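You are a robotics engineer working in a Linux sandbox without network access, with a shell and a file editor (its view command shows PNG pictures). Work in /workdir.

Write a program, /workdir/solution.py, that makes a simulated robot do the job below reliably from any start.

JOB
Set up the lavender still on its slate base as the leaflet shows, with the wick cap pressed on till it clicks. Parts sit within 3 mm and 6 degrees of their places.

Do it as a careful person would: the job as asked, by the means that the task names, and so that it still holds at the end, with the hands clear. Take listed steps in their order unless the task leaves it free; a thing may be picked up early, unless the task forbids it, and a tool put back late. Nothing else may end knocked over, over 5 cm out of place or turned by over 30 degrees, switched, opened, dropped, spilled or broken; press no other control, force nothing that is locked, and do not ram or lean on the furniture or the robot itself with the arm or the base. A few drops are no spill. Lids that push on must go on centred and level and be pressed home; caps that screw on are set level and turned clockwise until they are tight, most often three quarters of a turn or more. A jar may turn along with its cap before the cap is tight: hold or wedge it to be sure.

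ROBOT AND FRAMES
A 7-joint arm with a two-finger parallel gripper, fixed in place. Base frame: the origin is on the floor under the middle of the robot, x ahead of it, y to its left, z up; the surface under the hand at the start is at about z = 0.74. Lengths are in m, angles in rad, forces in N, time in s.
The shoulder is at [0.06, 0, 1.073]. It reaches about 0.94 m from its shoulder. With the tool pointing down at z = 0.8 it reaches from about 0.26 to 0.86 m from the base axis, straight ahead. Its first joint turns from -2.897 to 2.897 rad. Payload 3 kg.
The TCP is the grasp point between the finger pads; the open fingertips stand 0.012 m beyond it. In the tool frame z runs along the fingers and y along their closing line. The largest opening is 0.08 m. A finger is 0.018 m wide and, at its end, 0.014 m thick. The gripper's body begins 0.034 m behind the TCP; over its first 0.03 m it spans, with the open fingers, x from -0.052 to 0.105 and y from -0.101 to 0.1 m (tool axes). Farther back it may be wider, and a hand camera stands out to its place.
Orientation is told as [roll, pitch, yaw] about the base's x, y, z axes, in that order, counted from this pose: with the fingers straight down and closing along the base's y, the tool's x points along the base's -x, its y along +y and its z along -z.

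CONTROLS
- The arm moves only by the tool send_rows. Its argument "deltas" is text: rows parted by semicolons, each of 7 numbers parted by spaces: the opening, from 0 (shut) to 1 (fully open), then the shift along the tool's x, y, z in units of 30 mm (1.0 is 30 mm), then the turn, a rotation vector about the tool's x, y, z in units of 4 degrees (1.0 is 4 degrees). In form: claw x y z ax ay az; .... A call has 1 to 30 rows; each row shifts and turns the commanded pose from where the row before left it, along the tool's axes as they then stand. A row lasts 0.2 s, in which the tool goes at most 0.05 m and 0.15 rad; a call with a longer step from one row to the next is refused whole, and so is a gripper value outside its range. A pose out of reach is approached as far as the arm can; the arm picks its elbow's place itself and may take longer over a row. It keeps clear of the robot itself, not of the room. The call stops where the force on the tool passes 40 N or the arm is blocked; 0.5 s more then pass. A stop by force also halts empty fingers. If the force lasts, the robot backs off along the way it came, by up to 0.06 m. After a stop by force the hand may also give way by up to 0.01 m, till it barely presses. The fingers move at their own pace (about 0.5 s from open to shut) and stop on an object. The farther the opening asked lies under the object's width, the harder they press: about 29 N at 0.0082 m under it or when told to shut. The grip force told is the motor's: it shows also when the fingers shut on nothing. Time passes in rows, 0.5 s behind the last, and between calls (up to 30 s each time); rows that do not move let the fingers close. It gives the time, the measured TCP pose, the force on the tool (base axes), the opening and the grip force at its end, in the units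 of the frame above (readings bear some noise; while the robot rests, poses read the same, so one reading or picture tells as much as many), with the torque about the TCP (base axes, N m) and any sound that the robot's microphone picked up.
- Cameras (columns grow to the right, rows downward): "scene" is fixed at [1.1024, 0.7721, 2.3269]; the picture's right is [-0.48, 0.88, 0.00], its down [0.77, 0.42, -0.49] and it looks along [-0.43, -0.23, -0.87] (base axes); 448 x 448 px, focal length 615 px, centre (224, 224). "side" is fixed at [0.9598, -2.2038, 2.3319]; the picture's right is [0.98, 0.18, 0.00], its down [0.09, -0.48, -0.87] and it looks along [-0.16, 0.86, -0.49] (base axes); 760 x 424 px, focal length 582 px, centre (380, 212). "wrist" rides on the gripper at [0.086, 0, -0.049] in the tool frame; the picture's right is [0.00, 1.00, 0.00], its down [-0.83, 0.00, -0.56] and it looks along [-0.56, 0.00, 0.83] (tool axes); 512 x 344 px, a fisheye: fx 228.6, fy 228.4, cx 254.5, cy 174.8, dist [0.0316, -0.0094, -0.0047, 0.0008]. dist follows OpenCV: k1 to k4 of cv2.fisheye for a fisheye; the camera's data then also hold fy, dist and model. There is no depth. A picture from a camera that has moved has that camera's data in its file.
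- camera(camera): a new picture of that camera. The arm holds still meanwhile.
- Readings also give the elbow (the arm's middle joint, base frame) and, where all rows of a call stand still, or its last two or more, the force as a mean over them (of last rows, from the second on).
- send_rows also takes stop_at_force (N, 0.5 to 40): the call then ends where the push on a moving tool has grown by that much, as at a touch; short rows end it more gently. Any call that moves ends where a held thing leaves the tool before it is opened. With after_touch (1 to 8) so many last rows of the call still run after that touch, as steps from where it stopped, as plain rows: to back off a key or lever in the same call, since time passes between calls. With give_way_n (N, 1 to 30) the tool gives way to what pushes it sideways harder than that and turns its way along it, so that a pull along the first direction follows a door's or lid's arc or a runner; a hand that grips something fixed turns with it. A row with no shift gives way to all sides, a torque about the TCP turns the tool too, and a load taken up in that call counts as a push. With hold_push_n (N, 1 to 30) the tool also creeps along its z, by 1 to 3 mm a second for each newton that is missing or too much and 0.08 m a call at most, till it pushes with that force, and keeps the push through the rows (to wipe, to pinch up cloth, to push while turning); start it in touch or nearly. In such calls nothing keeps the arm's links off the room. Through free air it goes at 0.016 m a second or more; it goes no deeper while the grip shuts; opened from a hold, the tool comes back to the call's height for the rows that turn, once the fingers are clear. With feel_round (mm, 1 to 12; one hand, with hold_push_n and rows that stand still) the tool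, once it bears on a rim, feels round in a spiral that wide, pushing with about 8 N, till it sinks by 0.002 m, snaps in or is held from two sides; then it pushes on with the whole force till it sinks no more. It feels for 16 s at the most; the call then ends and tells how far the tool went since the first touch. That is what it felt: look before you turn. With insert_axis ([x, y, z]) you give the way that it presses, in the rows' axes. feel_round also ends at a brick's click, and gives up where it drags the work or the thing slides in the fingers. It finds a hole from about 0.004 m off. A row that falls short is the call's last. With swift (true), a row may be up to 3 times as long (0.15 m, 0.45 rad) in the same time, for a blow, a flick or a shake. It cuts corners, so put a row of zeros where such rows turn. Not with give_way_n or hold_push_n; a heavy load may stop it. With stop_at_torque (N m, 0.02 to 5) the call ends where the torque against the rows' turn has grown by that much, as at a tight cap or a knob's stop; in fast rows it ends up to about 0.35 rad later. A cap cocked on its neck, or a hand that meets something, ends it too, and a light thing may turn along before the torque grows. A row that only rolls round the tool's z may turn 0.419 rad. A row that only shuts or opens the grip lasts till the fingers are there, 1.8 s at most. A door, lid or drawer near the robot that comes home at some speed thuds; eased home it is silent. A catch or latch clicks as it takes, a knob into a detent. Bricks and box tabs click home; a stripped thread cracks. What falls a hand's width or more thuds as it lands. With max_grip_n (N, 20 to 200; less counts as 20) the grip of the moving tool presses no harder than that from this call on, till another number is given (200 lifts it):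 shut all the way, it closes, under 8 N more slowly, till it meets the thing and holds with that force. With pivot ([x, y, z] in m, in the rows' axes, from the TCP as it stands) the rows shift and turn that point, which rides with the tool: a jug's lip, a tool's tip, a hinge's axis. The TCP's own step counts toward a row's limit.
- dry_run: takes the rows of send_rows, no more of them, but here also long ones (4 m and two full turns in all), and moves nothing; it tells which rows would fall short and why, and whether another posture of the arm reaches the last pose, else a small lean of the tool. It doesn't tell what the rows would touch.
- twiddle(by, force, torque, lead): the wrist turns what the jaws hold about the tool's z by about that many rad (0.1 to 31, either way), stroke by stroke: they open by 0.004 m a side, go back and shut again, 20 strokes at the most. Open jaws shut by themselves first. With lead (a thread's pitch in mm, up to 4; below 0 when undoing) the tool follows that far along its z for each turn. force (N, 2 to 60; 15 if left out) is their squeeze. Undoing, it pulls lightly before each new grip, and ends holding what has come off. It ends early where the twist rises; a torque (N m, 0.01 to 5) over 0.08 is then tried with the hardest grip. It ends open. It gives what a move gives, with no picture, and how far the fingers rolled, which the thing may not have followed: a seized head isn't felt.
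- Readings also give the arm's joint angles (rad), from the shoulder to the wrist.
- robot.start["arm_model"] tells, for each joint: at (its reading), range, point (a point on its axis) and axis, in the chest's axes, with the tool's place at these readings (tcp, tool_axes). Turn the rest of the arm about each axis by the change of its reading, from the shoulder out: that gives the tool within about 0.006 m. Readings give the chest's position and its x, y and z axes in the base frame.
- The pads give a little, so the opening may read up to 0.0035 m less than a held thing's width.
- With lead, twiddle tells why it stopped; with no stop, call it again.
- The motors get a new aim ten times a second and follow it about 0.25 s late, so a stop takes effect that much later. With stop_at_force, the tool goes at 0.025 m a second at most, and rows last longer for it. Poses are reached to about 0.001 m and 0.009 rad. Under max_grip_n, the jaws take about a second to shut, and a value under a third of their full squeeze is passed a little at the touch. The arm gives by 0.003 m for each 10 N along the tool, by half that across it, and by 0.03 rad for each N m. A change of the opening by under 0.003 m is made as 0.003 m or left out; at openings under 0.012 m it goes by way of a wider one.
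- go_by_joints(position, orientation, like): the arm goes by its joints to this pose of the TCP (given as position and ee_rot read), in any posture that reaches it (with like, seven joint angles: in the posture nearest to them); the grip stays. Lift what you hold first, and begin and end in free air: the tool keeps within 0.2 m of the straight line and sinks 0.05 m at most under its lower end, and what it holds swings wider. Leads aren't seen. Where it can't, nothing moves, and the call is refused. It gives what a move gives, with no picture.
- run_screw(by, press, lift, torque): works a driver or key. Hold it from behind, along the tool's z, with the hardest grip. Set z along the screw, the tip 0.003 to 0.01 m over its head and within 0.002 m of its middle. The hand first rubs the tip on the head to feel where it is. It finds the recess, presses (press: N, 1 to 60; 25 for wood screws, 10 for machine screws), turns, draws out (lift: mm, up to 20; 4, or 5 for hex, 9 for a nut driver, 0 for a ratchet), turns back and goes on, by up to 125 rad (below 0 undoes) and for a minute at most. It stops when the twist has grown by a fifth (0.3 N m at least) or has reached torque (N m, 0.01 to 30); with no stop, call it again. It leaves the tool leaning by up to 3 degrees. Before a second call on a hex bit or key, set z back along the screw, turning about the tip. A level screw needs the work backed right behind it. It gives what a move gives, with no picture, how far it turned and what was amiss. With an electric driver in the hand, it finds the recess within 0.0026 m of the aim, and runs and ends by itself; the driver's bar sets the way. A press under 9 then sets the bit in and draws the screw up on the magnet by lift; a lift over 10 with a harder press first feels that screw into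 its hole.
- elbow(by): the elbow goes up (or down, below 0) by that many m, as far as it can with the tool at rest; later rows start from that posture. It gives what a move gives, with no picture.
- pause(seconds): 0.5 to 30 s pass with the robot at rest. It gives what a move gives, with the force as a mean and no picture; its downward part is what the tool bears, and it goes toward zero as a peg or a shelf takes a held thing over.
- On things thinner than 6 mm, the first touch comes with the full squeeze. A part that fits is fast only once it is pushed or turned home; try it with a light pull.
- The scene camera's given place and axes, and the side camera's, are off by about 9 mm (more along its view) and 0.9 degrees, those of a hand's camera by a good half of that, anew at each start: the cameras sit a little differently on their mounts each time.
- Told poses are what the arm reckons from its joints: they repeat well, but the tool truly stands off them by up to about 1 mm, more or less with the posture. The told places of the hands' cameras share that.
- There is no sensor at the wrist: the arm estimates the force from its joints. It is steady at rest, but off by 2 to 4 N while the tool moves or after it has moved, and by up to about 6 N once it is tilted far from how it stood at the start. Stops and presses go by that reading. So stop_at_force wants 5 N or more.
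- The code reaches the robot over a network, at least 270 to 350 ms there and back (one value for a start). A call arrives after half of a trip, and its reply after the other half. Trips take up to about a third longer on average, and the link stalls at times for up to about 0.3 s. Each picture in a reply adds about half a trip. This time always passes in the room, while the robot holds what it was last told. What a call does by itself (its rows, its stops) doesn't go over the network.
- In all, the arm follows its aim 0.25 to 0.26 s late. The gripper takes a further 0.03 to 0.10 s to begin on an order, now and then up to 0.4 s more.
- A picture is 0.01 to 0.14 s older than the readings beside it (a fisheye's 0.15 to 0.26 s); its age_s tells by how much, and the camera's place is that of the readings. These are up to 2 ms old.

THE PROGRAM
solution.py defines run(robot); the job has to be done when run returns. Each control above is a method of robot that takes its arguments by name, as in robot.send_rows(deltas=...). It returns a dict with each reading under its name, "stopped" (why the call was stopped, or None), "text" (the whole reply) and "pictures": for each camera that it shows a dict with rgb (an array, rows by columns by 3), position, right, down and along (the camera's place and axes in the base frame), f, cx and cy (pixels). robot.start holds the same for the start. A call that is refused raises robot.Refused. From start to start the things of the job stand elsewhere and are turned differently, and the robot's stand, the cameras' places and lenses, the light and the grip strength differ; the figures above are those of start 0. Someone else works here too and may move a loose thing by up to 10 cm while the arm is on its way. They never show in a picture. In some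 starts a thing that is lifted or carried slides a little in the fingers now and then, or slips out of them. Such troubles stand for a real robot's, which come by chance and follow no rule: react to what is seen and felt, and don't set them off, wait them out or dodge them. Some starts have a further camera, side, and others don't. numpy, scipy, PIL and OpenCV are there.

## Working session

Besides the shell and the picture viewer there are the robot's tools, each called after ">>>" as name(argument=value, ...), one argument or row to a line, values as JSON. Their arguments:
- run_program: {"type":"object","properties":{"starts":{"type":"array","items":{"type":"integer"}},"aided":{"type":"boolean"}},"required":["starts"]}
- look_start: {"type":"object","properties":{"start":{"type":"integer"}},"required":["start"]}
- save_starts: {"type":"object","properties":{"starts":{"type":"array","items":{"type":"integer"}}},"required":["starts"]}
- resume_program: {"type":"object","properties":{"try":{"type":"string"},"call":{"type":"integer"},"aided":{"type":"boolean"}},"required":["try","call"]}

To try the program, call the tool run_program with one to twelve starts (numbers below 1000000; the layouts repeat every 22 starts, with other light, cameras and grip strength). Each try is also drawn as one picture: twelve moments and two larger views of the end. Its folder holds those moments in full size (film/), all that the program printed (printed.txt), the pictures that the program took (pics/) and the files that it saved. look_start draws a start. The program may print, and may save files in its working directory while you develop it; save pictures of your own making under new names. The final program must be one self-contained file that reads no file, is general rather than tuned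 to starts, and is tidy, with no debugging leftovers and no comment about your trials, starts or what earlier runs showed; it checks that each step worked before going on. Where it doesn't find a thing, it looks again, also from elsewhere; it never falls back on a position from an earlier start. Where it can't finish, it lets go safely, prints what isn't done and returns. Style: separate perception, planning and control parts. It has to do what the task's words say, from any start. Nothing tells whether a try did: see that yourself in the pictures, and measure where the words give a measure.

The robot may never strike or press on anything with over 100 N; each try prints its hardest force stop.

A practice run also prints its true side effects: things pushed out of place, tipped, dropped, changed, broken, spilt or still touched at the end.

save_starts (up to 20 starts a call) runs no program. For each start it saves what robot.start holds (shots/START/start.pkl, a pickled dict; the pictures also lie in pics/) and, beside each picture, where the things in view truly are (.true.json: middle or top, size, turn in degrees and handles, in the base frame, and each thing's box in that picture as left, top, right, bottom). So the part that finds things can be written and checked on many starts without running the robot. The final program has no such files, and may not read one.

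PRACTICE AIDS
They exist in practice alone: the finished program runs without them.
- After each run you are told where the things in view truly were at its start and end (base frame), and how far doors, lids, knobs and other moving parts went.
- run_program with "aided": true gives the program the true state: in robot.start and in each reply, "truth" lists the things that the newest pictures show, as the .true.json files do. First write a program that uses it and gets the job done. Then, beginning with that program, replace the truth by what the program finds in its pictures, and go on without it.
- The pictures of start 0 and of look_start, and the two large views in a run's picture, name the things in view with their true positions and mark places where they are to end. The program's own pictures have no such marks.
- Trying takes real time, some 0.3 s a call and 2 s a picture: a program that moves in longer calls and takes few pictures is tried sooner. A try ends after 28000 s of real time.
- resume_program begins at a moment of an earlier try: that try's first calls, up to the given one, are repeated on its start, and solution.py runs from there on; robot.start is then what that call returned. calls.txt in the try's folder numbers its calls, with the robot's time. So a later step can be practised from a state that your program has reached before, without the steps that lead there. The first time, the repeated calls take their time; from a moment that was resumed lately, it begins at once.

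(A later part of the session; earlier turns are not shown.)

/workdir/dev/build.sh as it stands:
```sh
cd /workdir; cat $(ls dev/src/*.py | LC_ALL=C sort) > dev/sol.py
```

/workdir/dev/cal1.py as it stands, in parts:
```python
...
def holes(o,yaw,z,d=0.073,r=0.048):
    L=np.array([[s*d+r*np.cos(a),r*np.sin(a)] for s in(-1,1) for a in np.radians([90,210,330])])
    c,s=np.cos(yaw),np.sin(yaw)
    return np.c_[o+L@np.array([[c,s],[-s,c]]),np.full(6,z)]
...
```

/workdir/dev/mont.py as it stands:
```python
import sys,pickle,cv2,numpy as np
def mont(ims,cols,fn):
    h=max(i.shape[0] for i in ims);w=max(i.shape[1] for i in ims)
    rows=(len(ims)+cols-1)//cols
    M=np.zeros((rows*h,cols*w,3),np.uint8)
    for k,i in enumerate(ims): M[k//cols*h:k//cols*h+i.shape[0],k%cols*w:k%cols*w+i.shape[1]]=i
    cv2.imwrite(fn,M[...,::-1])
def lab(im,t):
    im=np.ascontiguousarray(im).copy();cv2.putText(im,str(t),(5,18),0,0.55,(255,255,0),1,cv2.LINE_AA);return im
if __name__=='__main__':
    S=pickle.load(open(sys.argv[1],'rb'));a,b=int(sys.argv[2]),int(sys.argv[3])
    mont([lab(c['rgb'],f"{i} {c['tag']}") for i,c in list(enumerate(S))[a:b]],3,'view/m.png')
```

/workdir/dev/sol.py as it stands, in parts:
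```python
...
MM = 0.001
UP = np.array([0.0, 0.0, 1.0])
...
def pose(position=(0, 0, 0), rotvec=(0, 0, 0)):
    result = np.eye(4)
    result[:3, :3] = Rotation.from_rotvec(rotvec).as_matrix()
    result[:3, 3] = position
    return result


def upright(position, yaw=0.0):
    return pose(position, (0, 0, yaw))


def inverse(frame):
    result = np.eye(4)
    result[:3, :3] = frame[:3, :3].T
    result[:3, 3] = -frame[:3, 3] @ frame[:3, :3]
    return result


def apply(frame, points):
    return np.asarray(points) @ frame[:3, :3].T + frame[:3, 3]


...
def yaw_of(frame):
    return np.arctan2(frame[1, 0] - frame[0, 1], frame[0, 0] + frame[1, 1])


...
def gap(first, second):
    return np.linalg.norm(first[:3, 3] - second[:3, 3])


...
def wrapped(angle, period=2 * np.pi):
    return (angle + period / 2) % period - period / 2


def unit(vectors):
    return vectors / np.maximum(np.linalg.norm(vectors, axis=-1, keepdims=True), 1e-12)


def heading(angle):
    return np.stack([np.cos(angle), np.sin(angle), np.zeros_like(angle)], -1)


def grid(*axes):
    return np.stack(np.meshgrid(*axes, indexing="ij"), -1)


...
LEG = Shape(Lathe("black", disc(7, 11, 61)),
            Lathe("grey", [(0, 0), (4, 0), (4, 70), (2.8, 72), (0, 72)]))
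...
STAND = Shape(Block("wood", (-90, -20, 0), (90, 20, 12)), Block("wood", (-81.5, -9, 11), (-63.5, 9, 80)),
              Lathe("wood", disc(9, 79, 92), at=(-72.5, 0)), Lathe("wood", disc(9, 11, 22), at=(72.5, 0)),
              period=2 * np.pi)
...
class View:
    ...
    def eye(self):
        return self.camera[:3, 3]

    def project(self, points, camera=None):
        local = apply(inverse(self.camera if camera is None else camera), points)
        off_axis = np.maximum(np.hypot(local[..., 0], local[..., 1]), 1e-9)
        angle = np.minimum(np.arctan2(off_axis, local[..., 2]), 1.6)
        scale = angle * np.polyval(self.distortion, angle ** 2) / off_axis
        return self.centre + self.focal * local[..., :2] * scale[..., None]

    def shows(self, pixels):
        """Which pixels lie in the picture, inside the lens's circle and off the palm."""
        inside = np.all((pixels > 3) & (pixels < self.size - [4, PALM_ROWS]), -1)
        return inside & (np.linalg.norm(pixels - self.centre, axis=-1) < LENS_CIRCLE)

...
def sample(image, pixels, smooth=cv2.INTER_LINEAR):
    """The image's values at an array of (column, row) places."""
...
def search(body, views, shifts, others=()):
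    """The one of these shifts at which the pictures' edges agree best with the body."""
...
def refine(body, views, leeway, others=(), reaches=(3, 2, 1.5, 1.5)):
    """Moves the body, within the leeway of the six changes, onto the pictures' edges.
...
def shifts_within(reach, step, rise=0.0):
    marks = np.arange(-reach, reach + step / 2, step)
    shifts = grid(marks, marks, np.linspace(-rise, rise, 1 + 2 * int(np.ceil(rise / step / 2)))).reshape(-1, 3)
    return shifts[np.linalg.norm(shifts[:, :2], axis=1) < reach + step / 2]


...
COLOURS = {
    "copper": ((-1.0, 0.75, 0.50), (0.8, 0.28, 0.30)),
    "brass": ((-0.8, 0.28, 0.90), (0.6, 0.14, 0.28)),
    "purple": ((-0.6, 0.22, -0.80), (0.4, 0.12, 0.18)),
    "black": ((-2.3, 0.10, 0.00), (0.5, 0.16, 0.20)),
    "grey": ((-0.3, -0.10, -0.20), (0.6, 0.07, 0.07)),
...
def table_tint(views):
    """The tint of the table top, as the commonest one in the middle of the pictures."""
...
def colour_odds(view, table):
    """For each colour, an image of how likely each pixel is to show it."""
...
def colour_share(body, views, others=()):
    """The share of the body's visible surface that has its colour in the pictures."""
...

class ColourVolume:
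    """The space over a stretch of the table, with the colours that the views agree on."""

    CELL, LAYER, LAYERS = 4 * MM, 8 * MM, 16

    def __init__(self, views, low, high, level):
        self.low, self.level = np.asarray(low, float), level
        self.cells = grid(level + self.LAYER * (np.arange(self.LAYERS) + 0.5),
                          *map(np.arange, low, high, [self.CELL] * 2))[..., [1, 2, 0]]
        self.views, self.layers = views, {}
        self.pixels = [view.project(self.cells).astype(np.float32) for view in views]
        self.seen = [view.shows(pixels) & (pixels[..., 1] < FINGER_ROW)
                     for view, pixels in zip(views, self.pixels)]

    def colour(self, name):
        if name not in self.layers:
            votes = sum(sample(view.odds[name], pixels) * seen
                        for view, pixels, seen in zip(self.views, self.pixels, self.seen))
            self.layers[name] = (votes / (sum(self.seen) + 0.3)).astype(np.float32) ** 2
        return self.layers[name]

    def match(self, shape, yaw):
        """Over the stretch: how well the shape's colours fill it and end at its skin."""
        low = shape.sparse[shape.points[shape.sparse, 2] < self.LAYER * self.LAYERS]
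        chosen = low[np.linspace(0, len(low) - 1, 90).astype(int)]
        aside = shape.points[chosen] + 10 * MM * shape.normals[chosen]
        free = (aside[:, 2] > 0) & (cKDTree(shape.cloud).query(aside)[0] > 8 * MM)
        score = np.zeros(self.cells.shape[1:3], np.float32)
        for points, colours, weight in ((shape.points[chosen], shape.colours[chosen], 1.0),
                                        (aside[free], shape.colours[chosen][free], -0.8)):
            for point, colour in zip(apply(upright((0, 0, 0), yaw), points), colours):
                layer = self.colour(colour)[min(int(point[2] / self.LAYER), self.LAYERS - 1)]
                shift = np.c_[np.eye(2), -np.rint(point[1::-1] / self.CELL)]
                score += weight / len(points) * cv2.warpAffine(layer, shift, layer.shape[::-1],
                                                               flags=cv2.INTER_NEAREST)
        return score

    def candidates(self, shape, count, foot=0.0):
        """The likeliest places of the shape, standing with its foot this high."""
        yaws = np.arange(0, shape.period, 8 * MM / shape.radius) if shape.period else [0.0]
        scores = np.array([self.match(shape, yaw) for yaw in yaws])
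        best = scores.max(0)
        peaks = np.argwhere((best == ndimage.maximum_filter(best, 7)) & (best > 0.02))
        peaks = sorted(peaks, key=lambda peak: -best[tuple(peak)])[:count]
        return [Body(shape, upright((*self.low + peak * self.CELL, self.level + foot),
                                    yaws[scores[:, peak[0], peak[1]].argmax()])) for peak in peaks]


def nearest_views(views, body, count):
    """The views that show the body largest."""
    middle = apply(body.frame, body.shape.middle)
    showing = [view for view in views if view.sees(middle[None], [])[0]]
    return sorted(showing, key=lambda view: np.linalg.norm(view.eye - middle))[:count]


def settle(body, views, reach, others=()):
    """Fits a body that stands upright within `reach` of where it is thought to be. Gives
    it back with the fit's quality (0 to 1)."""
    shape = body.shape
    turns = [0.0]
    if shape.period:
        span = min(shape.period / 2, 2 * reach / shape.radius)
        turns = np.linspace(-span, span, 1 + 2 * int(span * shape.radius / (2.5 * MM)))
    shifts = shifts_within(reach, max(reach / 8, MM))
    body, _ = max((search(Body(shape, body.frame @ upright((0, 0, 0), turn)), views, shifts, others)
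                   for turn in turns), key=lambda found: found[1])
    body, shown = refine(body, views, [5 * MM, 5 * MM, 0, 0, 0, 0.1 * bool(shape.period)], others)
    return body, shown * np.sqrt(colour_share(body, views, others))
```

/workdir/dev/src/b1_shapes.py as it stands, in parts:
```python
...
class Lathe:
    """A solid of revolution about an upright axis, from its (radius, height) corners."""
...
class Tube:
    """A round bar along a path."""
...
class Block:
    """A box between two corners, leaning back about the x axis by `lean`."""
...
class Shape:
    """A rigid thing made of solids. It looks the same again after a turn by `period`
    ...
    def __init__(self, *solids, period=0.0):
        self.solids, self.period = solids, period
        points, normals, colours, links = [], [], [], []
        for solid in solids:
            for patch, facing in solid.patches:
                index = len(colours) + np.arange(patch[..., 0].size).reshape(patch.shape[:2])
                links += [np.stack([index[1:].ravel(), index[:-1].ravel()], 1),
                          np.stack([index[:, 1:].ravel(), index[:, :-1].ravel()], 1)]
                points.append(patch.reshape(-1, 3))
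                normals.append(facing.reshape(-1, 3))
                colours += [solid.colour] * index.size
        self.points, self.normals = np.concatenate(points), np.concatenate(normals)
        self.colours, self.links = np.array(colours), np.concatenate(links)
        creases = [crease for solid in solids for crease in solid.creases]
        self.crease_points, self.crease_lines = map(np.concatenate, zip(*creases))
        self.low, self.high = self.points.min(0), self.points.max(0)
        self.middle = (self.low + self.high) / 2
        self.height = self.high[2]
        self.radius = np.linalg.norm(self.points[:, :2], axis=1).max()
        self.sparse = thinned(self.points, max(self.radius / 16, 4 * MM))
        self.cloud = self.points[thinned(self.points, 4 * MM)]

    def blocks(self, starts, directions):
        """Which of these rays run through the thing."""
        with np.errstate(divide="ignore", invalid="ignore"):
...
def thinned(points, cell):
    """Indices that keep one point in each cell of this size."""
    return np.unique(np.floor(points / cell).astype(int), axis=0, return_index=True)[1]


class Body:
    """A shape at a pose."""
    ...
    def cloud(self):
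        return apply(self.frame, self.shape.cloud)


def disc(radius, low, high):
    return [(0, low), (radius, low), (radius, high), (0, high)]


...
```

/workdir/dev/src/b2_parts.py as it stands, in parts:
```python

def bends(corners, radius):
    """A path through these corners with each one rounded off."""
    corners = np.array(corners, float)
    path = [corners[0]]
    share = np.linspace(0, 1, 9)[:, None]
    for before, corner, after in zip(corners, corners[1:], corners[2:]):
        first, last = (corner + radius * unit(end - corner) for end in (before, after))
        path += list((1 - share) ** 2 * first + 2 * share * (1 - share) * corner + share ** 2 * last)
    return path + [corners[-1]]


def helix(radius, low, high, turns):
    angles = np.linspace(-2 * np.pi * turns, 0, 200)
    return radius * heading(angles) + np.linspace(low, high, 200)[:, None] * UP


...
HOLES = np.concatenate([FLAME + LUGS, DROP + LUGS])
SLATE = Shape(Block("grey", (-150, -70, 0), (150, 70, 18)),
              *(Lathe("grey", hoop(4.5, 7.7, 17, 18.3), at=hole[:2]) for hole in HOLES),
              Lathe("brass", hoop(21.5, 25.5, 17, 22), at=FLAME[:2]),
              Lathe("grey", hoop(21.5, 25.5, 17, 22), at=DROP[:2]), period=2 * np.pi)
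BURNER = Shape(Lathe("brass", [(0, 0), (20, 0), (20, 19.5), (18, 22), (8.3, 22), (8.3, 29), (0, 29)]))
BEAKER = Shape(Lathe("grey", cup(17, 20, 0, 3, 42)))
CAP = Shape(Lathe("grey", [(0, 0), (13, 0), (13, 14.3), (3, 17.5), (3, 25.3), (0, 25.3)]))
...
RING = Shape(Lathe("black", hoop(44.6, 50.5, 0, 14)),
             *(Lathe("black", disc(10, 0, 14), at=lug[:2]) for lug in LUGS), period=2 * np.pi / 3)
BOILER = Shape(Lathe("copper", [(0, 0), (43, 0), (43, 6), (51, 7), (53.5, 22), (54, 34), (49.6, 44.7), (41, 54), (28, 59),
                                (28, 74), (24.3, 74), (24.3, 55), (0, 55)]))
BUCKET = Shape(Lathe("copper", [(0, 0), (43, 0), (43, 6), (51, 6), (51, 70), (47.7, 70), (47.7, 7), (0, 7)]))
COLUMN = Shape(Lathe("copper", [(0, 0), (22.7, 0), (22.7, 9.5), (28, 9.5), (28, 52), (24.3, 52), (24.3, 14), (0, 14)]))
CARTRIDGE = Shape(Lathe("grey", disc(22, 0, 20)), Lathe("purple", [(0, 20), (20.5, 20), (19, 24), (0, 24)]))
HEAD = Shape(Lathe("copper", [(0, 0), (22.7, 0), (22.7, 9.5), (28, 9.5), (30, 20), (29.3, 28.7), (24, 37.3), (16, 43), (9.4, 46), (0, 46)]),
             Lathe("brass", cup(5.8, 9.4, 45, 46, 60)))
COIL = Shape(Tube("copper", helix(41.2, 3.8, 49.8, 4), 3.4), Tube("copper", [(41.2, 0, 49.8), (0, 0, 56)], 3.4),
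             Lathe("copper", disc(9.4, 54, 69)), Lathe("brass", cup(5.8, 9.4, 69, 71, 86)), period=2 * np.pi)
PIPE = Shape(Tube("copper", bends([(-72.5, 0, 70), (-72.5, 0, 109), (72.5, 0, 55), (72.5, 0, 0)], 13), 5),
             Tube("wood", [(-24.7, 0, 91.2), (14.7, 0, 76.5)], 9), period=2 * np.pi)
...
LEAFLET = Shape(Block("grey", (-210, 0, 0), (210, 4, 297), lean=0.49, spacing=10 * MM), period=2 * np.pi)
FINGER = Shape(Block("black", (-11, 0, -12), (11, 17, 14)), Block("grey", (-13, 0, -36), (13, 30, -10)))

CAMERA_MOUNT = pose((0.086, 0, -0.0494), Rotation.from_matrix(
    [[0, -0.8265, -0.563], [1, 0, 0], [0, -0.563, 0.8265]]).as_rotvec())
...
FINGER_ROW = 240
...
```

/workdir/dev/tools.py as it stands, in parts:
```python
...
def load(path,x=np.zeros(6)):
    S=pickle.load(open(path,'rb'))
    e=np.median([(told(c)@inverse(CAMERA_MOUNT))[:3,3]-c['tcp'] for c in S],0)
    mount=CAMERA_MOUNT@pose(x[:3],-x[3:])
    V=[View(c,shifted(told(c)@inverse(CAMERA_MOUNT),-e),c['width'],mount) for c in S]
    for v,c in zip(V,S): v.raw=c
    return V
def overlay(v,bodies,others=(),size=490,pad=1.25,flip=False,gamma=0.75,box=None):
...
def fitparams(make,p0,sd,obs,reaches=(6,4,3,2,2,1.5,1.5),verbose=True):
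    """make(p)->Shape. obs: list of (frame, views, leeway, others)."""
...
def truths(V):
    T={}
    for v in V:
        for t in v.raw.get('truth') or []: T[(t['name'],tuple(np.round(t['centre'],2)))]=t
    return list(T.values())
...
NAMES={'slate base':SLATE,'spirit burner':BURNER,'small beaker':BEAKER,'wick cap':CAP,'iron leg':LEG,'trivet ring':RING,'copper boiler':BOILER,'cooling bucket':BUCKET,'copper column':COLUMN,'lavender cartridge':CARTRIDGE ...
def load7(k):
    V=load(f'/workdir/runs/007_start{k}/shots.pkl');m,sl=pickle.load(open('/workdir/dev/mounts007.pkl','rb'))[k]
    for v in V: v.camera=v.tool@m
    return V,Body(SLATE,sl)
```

View /workdir/view/m.png

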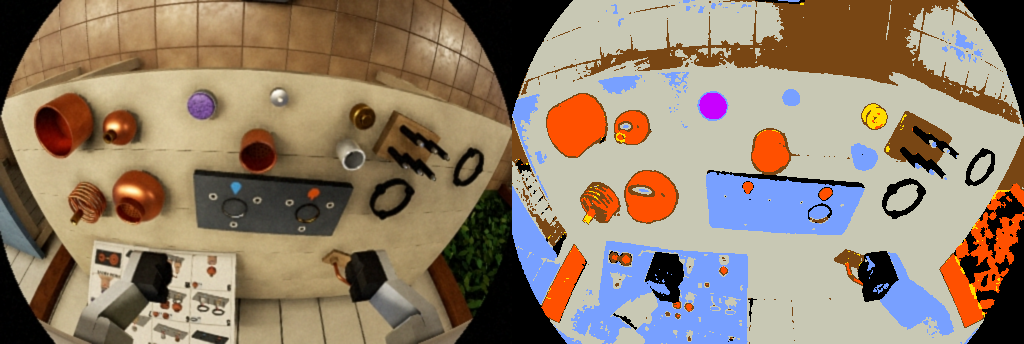

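```bash
cd /workdir; cat > dev/f7.py <<'E'
from tools import *
V=load('runs/005_start0/shots.pkl',np.load('dev/x0.npy'));ims=[]
L=np.array([5*MM,5*MM,0,0,0,0.1])
B=[Body(LEG,upright((*xy,0.749))) for xy in((0.066,0.529),(0.094,0.563),(0.097,0.503),(0.125,0.537),(0.128,0.478),(0.156,0.512))]
c=np.mean([b.frame[:3,3] for b in B],0);vs=V[24:27]
def rack(p): return Shape(Block("wood", (-p[0],-p[1],0),(p[0],p[1],p[2])))
sh,obs,p=fitparams(rack,[62,42,20],4,[(upright((*c[:2],0.74),np.radians(-40)),vs,L,B)],reaches=(10,8,6,4,3,2,2))
print(obs[0][0][:3,3]-c,np.degrees(yaw_of(obs[0][0])))
ims+=[overlay(v,[Body(sh,obs[0][0])],B,flip=True,size=380,pad=1.1) for v in vs]
V6,sl=load7(6);V2,_=load7(2);V3,_=load7(3)
def both(p):
    a,b=np.array([-72.5,0,12+p[0]]),np.array([72.5,0,12+p[1]]);u=unit(b-a)
    return Shape(Tube("copper", bends([(-72.5,0,80),a,b,(72.5,0,12)],p[2]),p[3]),Tube("wood",[a+p[4]*u,a+p[5]*u],p[6]),
      Block("wood",(-p[7],-p[8],0),(p[7],p[8],p[9])),Block("wood",(-72.5-p[10],-p[10],10),(-72.5+p[10],p[10],p[11])),Lathe("wood",disc(p[12],70,p[13]),at=(-72.5,0)),Lathe("wood",disc(p[12],10,p[14]),at=(72.5,0)))
obs=[(upright((0.396,0.7896,0.74),np.radians(-44)),V[30:33],L,[])]
for W,xy,y in((V6,(0.442,0.827),-71),(V2,(0.356,0.794),-75),(V3,(0.302,0.774),-32)):
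    b=Body(STAND,upright((*xy,0.74),np.radians(y)));obs.append((b.frame,nearest_views(W,b,3),L*0.3,[]))
sh,obs,p=fitparams(both,[109,55,13,5,51,93,9,90,20,12,9,80,9,92,22],[2,2,3,.5,2,2,.5,4,4,2,2,4,1,4,3],obs,reaches=(4,4,3,3,2,2,1.5))
ims+=[overlay(v,[Body(sh,obs[0][0])],flip=True,size=380,pad=1.1) for v in V[30:33]]
ims+=[overlay(o[1][0],[Body(sh,o[0])],flip=True,size=380,pad=1.1) for o in obs[1:]]
def leaf(p): return Shape(Block("grey", (-p[0], 0, p[3]), (p[0], 4, p[1]), lean=p[2]/100, spacing=10 * MM))
f=upright((0.857,0.496,0.74),np.radians(-43))@pose((0,-0.0965,0));vs=[V6[i] for i in(2,7,8)]
sh,obs,p=fitparams(leaf,[210,297,49,0],[2,3,3,3],[(f,V6[:10],L*2,[])],reaches=(10,8,6,4,3,2,2));print(obs[0][0][:3,3]*1000,np.degrees(yaw_of(obs[0][0])))
ims+=[overlay(v,[Body(sh,obs[0][0])],flip=True,size=380,pad=1.0) for v in vs]
mont([ims[k] for j in range(3) for k in range(j,len(ims),3)],len(ims)//3,'view/m.png')
E
python dev/f7.py
```

```text
  p [61.61 41.68 20.31] sd [0.2 0.1 0.3]
[ 0.   -0.   -0.01] -39.62485537341638
  p [109.79  55.04  12.4    4.79  51.27  92.95   8.87  91.8   24.63  11.2   10.44  81.48  11.05  95.64  25.66] sd [0.3 0.3 1.  0.1 0.4 0.4 0.1 0.3 0.1 0.3 0.1 0.6 0.2 0.5 0.5]
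  p [210.51 305.82  50.1    6.6 ] sd [0.4 1.  0.6 0.4]
[791.24 424.29 740.  ] -42.7841588802694
```

View /workdir/view/m.png

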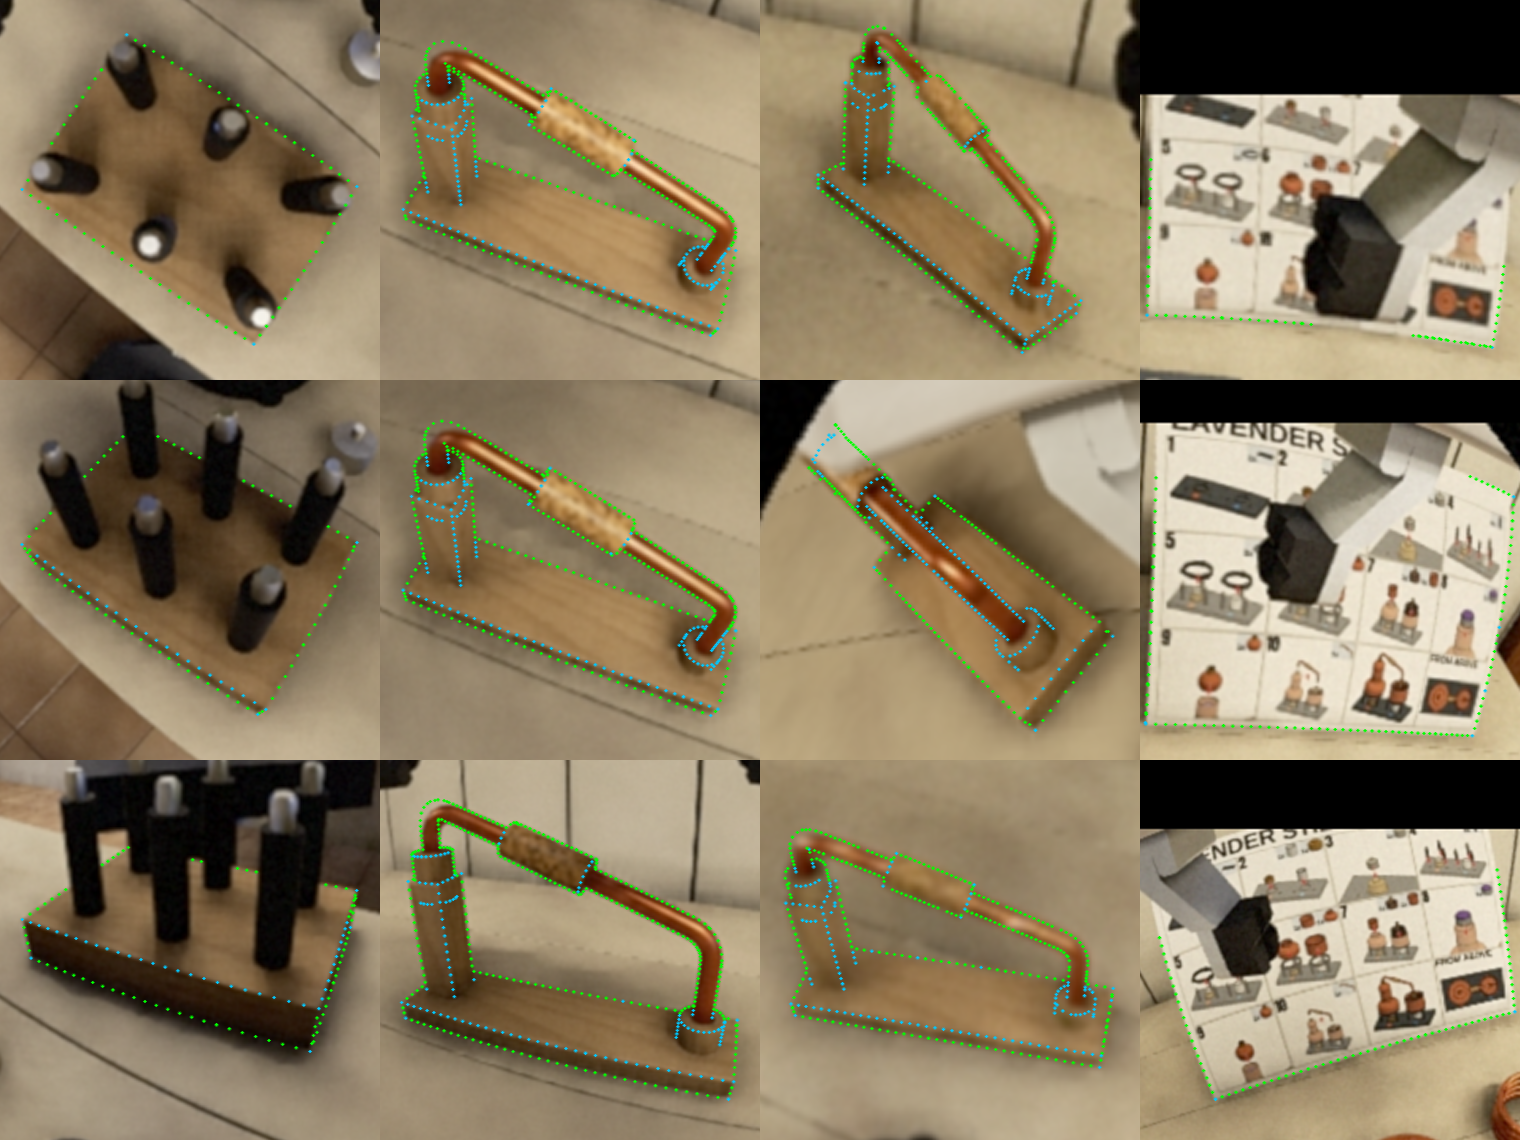

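```bash
cd /workdir; python - <<'E'
p='dev/src/b2_parts.py';s=open(p).read()
a=s.index('def bends');b=s.index('def helix')
s=s[:a]+'''def bends(corners, radius):
    """A path through these corners with each one rounded off to this radius."""
    corners = np.array(corners, float)
    path = [corners[0]]
    for before, corner, after in zip(corners, corners[1:], corners[2:]):
        back, onward = unit(before - corner), unit(after - corner)
        half = np.arccos(back @ onward) / 2
        centre = corner + unit(back + onward) * radius / np.sin(half)
        ends = [corner + side * radius / np.tan(half) - centre for side in (back, onward)]
        path += list(centre + radius * unit(np.linspace(*ends, 12)))
    return path + [corners[-1]]


'''+s[b:]
a=s.index('PIPE =');b=s.index('FINGER =')
s=s[:a]+'''PIPE = Shape(Tube("copper", bends([(-72.5, 0, 70), (-72.5, 0, 110), (72.5, 0, 55), (72.5, 0, 0)], 14), 5),
             Tube("wood", [(-24.6, 0, 91.8), (14.5, 0, 77)], 9), period=2 * np.pi)
RACK = Shape(Block("wood", (-62, -42, 0), (62, 42, 20)), period=np.pi)
STAND = Shape(Block("wood", (-92, -25, -12), (92, 25, 0)), Block("wood", (-83, -10.5, -1), (-62, 10.5, 70)),
              Lathe("wood", disc(11, 69, 84), at=(-72.5, 0)), Lathe("wood", disc(11, -1, 14), at=(72.5, 0)),
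              period=2 * np.pi)
PIPE_IN_STAND = Shape(*PIPE.solids, *STAND.solids, period=2 * np.pi)
LEAFLET = Shape(Block("grey", (-210, 0, 6), (210, 4, 305), lean=-0.5, spacing=10 * MM), period=2 * np.pi)
'''+s[b:]
s=s.replace("lean=-0.5","lean=0.5")
open(p,'w').write(s)
p='dev/src/c3_find.py';s=open(p).read()
a=s.index('class ColourVolume');b=s.index('def nearest_views')
s=s[:a]+'''class ColourVolume:
    """The space over a stretch of the table, with the colours that the views agree on."""

    CELL, LAYER, LAYERS = 4 * MM, 8 * MM, 16

    def __init__(self, views, low, high, level):
        self.level = level
        cells = grid(level + self.LAYER * (np.arange(self.LAYERS) + 0.5),
                     *map(np.arange, low, high, [self.CELL] * 2))[..., [1, 2, 0]]
        self.places = cells[0, ..., :2]
        self.views, self.colours, self.matches = views, {}, {}
        self.pixels = [view.project(cells).astype(np.float32) for view in views]
        self.seen = [view.shows(pixels) & (pixels[..., 1] < FINGER_ROW)
                     for view, pixels in zip(views, self.pixels)]

    def colour(self, name):
        if name not in self.colours:
            votes = sum(sample(view.odds[name], pixels) * seen
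                        for view, pixels, seen in zip(self.views, self.pixels, self.seen))
            self.colours[name] = (votes / (sum(self.seen) + 0.3)).astype(np.float32) ** 2
        return self.colours[name]

    def match(self, shape, frame):
        """Over the stretch: how well the shape's colours fill it and end at its skin."""
        points = apply(frame, shape.points[shape.sparse])
        low = np.flatnonzero(points[:, 2] < self.LAYER * self.LAYERS)
        low = low[np.linspace(0, len(low) - 1, 90).astype(int)]
        points, chosen = points[low], shape.sparse[low]
        aside = points + 10 * MM * shape.normals[chosen] @ frame[:3, :3].T
        free = (aside[:, 2] > 0) & (shape.tree.query(apply(inverse(frame), aside))[0] > 8 * MM)
        score = np.zeros(self.places.shape[:2], np.float32)
        for probes, colours, weight in ((points, shape.colours[chosen], 1.0),
                                        (aside[free], shape.colours[chosen][free], -0.8)):
            for probe, colour in zip(probes, colours):
                layer = self.colour(colour)[min(int(probe[2] / self.LAYER), self.LAYERS - 1)]
                shift = np.c_[np.eye(2), -np.rint(probe[1::-1] / self.CELL)]
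                score += weight / len(probes) * cv2.warpAffine(layer, shift, layer.shape[::-1],
                                                               flags=cv2.INTER_NEAREST)
        return score

    def candidates(self, shape, count, taken, yaws=None):
        """The likeliest places of the shape that none of the taken bodies covers."""
        foot = FOOT_HEIGHTS.get(shape, 0.0)
        if shape not in self.matches:
            if yaws is None:
                yaws = np.arange(0, shape.period + 1e-6, 8 * MM / shape.radius)
            scores = np.array([self.match(shape, upright(foot * UP, yaw)) for yaw in yaws])
            self.matches[shape] = scores.max(0), yaws[scores.argmax(0)]
        score, best_yaw = self.matches[shape]
        peaks = (score == ndimage.maximum_filter(score, 7)) & (score > 0.02)
        order = np.argsort(-score[peaks])
        bodies = (Body(shape, upright((*place, self.level + foot), yaw))
                  for place, yaw in zip(self.places[peaks][order], best_yaw[peaks][order]))
        return list(itertools.islice((body for body in bodies if stands_free(body, taken)), count))


def stands_free(body, others):
    """Whether the body is within the arm's reach and has its bit of table to itself."""
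    if not 0.2 < np.linalg.norm(body.frame[:2, 3]) < 1.05:
        return False
    own = body.footprint()
    return all(cv2.intersectConvexConvex(own, other.footprint())[0] < 0.2 * cv2.contourArea(own)
               for other in others)


'''+s[b:]
s=s[:s.index('def settle')]+'''def settle(body, views, reach, others=(), turn=None):
    """Fits a body that stands upright within `reach` and `turn` of where it is thought to
    be. Gives it back with the fit's quality (0 to 1)."""
    shape = body.shape
    turn = min(shape.period / 2, 1.5 * reach / shape.radius if turn is None else turn)
    turns = np.linspace(-turn, turn, 1 + 2 * int(turn * shape.radius / (2.5 * MM)))
    shifts = shifts_within(reach, max(reach / 8, MM))
    body, _ = max((search(Body(shape, body.frame @ upright((0, 0, 0), angle)), views, shifts, others)
                   for angle in turns), key=lambda found: found[1])
    body, shown = refine(body, views, [5 * MM, 5 * MM, 0, 0, 0, 0.1 * bool(shape.period)], others)
    return body, shown * np.sqrt(colour_share(body, views, others))


def marks_shown(slate, views):
    """How much brighter the white marks round the slate's holes are than the holes."""
    circle = heading(np.linspace(0, 2 * np.pi, 8, endpoint=False))
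    marks = (HOLES[:, None] + 18 * UP + np.array([6, 13])[:, None, None, None] * circle) * MM
    inner, outer = np.mean([sample(view.rgb, view.project(apply(slate.frame, marks))).mean((1, 2, 3))
                            for view in views], 0)
    return inner - outer


def find_slate(volume, views):
    fits = [settle(body, nearest_views(views, body, 2), 10 * MM)
            for body in volume.candidates(SLATE, 2, [])]
    slate, quality = max(fits, key=lambda fit: fit[1], default=(None, 0))
    if quality < 0.25:
        return None
    ways = [Body(SLATE, slate.frame @ upright((0, 0, 0), turn)) for turn in (0, np.pi)]
    return max(ways, key=lambda way: marks_shown(way, nearest_views(views, way, 3)))


def find_leaflet(volume, views, taken):
    """The leaflet leans at the back of the table, facing the robot."""
    facing = np.arange(-1.5, 0, 0.04)
    fits = [settle(body, nearest_views(views, body, 3), 40 * MM, taken, turn=0.06)
            for body in volume.candidates(LEAFLET, 6, taken, facing)]
    leaflet, quality = max(fits, key=lambda fit: fit[1], default=(None, 0))
    return leaflet if quality > 0.3 else None


def find_parts(volume, views, wanted, taken):
    """Finds things of the wanted shapes, the surest first, each on a spot of its own."""
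    wanted, found, fits = list(wanted), [], {}
    while wanted:
        options = []
        for shape in set(wanted):
            for body in volume.candidates(shape, 3, taken + found):
                key = shape, *body.frame[:2, 3]
                if key not in fits:
                    fits[key] = settle(body, nearest_views(views, body, 3), 8 * MM, taken + found)
                options.append(fits[key])
        options = [fit for fit in options if fit[1] > 0.33 and stands_free(fit[0], taken + found)]
        if not options:
            break
        body, quality = max(options, key=lambda fit: fit[1])
        body.quality = quality
        found.append(body)
        wanted.remove(body.shape)
    return found

'''
open(p,'w').write(s)
p='dev/src/b1_shapes.py';s=open(p).read()
s=s.replace("""        self.cloud = self.points[thinned(self.points, 4 * MM)]
""","""        self.cloud = self.points[thinned(self.points, 4 * MM)]
        self.tree = cKDTree(self.cloud)
        self.hull = self.cloud[cv2.convexHull(self.cloud[:, :2].astype(np.float32), returnPoints=False)[:, 0]]
""").replace("""        return apply(self.frame, self.shape.cloud)
""","""        return apply(self.frame, self.shape.cloud)

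    def footprint(self):
        \"\"\"The outline from above, in mm.\"\"\"
        return (apply(self.frame, self.shape.hull)[:, :2] / MM).astype(np.float32)
""")
open(p,'w').write(s)
p='dev/src/b2_parts.py';s=open(p).read()
s=s.replace("CAMERA_MOUNT =","FOOT_HEIGHTS = {LEG: 9 * MM, PIPE_IN_STAND: 12 * MM}\n\nCAMERA_MOUNT =")
open(p,'w').write(s)
E
sh dev/build.sh
cat >> dev/tools.py <<'E'
import sol
SN={v:k for k,v in vars(sol).items() if isinstance(v,Shape)}
NAMES.update({'cooling coil':COIL,'swan neck pipe':PIPE_IN_STAND})
E
cat > dev/f8.py <<'E'
from tools import *
for k in map(int,sys.argv[1:]):
    V,sl=load7(k);T=truths(V);V=V[:10];t0=time.time()
    tt=table_tint(V)
    for v in V: v.odds=colour_odds(v,tt)
    vol=ColourVolume(V,(-0.2,-0.2),(1.0,1.0),sl.frame[2,3])
    s=find_slate(vol,V);t1=time.time();lf=find_leaflet(vol,V,[s]);t2=time.time()
    W=[BURNER,BEAKER,CAP,*[LEG]*6,RING,RING,BOILER,BUCKET,COLUMN,CARTRIDGE,HEAD,COIL,PIPE_IN_STAND]
    F=find_parts(vol,V,W,[b for b in(s,lf) if b]);t3=time.time()
    out=[]
    for b in F:
        d=min([np.linalg.norm(b.frame[:2,3]-t['centre'][:2]) for t in T if NAMES.get(t['name']) is b.shape],default=np.nan)*1000
        out.append(f'{SN[b.shape][:4]} {b.quality:.2f}/{d:.0f}'+(f'@{b.frame[:2,3]}' if np.isnan(d) else ''))
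    print(k,len(F),'slate',round(gap(s.frame,sl.frame)*1000,1),round(np.degrees(wrapped(yaw_of(s.frame)-yaw_of(sl.frame))),1),'leaf',lf and (lf.frame[:2,3],round(np.degrees(yaw_of(lf.frame)))),f'{t1-t0:.0f} {t2-t1:.0f} {t3-t2:.0f}s\n   ',' '.join(out),flush=True)
E
(python dev/f8.py 0 1 2 3 4 > /tmp/a.txt 2>&1 &  python dev/f8.py 5 6 7 8 9 > /tmp/b.txt 2>&1; wait); cat /tmp/a.txt /tmp/b.txt
```

```text
0 17 slate 0.6 0.0 leaf (array([0.82, 0.35]), -47) 5 2 12s
    RING 0.92/4 RING 0.89/3 PIPE 0.80/nan@[0.4  0.79] BOIL 0.80/1 COLU 0.79/1 HEAD 0.78/1 BURN 0.77/1 LEG 0.77/1 LEG 0.74/1 LEG 0.73/1 LEG 0.74/1 LEG 0.78/1 BEAK 0.73/1 LEG 0.70/1 CAP 0.69/nan@[0.21 0.57] BUCK 0.65/1 COIL 0.60/nan@[0.72 0.3 ]
1 17 slate 26.9 14.3 leaf (array([0.78, 0.34]), -51) 5 2 12s
    RING 0.88/4 RING 0.87/4 BURN 0.83/2 HEAD 0.82/1 BOIL 0.80/0 CAP 0.78/nan@[0.26 0.29] PIPE 0.73/nan@[0.23 0.75] LEG 0.72/1 LEG 0.78/1 LEG 0.73/1 LEG 0.73/0 LEG 0.75/1 LEG 0.64/1 BUCK 0.63/0 COIL 0.52/nan@[0.71 0.1 ] COLU 0.42/18 BEAK 0.38/229
2 15 slate 0.2 0.1 leaf (array([0.8 , 0.38]), -46) 4 2 11s
    RING 0.93/5 RING 0.92/3 BOIL 0.84/1 COLU 0.84/1 HEAD 0.82/1 PIPE 0.80/2 BURN 0.78/1 LEG 0.76/1 LEG 0.78/1 LEG 0.75/1 LEG 0.85/2 LEG 0.76/2 LEG 0.72/1 BUCK 0.70/2 COIL 0.55/1
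3 17 slate 0.2 0.1 leaf (array([0.77, 0.41]), -49) 4 1 12s
    RING 0.87/3 RING 0.85/4 BOIL 0.83/0 HEAD 0.77/1 BURN 0.77/1 PIPE 0.74/2 COLU 0.72/0 LEG 0.72/0 LEG 0.64/1 LEG 0.67/2 LEG 0.69/1 BEAK 0.63/2 LEG 0.72/1 LEG 0.63/0 BUCK 0.56/2 CAP 0.53/nan@[0.04 0.29] COIL 0.46/1
4 14 slate 0.5 0.1 leaf (array([0.89, 0.38]), -51) 4 1 10s
    RING 0.85/4 BURN 0.85/1 RING 0.84/2 PIPE 0.84/nan@[0.42 0.83] BOIL 0.84/1 COLU 0.82/1 HEAD 0.79/1 BUCK 0.72/1 LEG 0.64/1 LEG 0.56/1 LEG 0.70/1 LEG 0.62/0 COIL 0.52/nan@[0.77 0.26] BEAK 0.35/232
5 10 slate 0.4 0.1 leaf (array([0.9 , 0.54]), -80) 5 2 12s
    RING 0.91/3 RING 0.90/3 BOIL 0.84/1 HEAD 0.83/1 PIPE 0.83/nan@[0.45 0.82] BURN 0.82/0 COLU 0.78/0 BUCK 0.72/0 COIL 0.57/nan@[0.74 0.24] BEAK 0.39/260
6 17 slate 0.2 0.1 leaf (array([0.79, 0.42]), -43) 5 2 11s
    RING 0.92/3 RING 0.91/4 BOIL 0.84/1 BURN 0.83/1 PIPE 0.82/1 HEAD 0.80/1 LEG 0.79/1 LEG 0.83/1 LEG 0.79/1 BEAK 0.78/1 LEG 0.77/1 LEG 0.77/0 CAP 0.76/1 LEG 0.76/1 COLU 0.73/1 BUCK 0.67/1 COIL 0.59/1
7 17 slate 0.5 0.2 leaf (array([0.8 , 0.36]), -43) 4 2 11s
    RING 0.93/3 RING 0.92/4 PIPE 0.87/nan@[0.34 0.74] BURN 0.86/1 BOIL 0.85/1 HEAD 0.83/1 BEAK 0.83/2 LEG 0.79/1 LEG 0.80/1 LEG 0.80/1 COLU 0.79/1 CAP 0.77/nan@[0.2 0.4] LEG 0.75/1 LEG 0.75/1 LEG 0.74/1 BUCK 0.67/1 COIL 0.57/nan@[0.81 0.22]
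8 15 slate 0.3 0.0 leaf (array([0.77, 0.31]), -32) 4 2 11s
    RING 0.88/4 BURN 0.82/0 HEAD 0.79/1 BOIL 0.74/1 BEAK 0.73/0 PIPE 0.73/nan@[0.23 0.76] LEG 0.72/0 LEG 0.71/0 LEG 0.67/1 LEG 0.67/1 LEG 0.72/1 LEG 0.67/0 BUCK 0.59/1 RING 0.59/3 COIL 0.54/nan@[0.69 0.18]
9 17 slate 0.2 0.1 leaf (array([0.86, 0.43]), -50) 4 1 11s
    RING 0.90/4 RING 0.87/3 PIPE 0.83/nan@[0.36 0.84] BURN 0.83/1 BOIL 0.83/0 HEAD 0.79/0 BUCK 0.75/0 LEG 0.73/1 LEG 0.71/0 LEG 0.80/0 LEG 0.76/1 COLU 0.70/1 LEG 0.70/0 LEG 0.66/0 COIL 0.59/nan@[0.68 0.5 ] BEAK 0.51/785 CAP 0.45/nan@[0.25 0.6 ]
```

```bash
cd /workdir; cat > dev/f9.py <<'E'
from tools import *
ims=[]
pal=np.array([[255,80,0],[255,220,0],[200,0,255],[0,0,0],[120,160,255],[120,70,20],[200,200,180]],np.uint8)
for k in (1,2,4,5,8):
    V,sl=load7(k);V=V[:10]
    tt=table_tint(V);print(k,tt,np.array([table_tint([v]) for v in V]).T)
    for i in (3,):
        v=V[i];o=colour_odds(v,tt);lb=np.argmax([o[c] for c in COLOURS],0)
        ims+=[v.rgb.clip(0,255).astype(np.uint8)[:270],pal[lb][:270]]
    v=V[7];o=colour_odds(v,tt);lb=np.argmax([o[c] for c in COLOURS],0);ims.append(pal[lb][:270])
mont(ims,3,'view/m.png')
E
python dev/f9.py
```

```text
1 [5.08 0.06 0.22] [[5.21 5.2  5.11 5.05 4.94 4.89 4.91 5.03 5.25 5.22]
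 [0.05 0.05 0.05 0.06 0.08 0.08 0.09 0.08 0.05 0.04]
 [0.2  0.2  0.21 0.22 0.22 0.23 0.24 0.25 0.19 0.19]]
2 [5.06 0.15 0.32] [[5.09 5.27 5.23 5.09 4.99 4.91 5.   5.04 5.28 5.18]
 [0.15 0.1  0.11 0.15 0.16 0.16 0.15 0.14 0.11 0.11]
 [0.31 0.28 0.29 0.33 0.34 0.34 0.33 0.32 0.28 0.29]]
4 [5.24 0.14 0.3 ] [[5.26 5.35 5.34 5.13 5.03 5.11 5.21 5.25 5.3  5.43]
 [0.14 0.11 0.12 0.17 0.2  0.17 0.16 0.14 0.13 0.12]
 [0.27 0.24 0.25 0.32 0.35 0.32 0.32 0.29 0.26 0.24]]
5 [5.17 0.14 0.31] [[5.23 5.2  5.27 5.07 4.64 5.07 5.09 5.19 5.37 5.36]
 [0.16 0.13 0.13 0.15 0.34 0.15 0.15 0.14 0.1  0.09]
 [0.31 0.3  0.31 0.32 0.5  0.33 0.32 0.31 0.27 0.26]]
8 [5.01 0.11 0.25] [[5.19 5.29 5.08 5.01 4.88 4.85 5.   4.92 5.05 5.32]
 [0.08 0.07 0.09 0.11 0.12 0.12 0.12 0.11 0.08 0.06]
 [0.2  0.2  0.24 0.26 0.26 0.26 0.27 0.27 0.23 0.17]]
```

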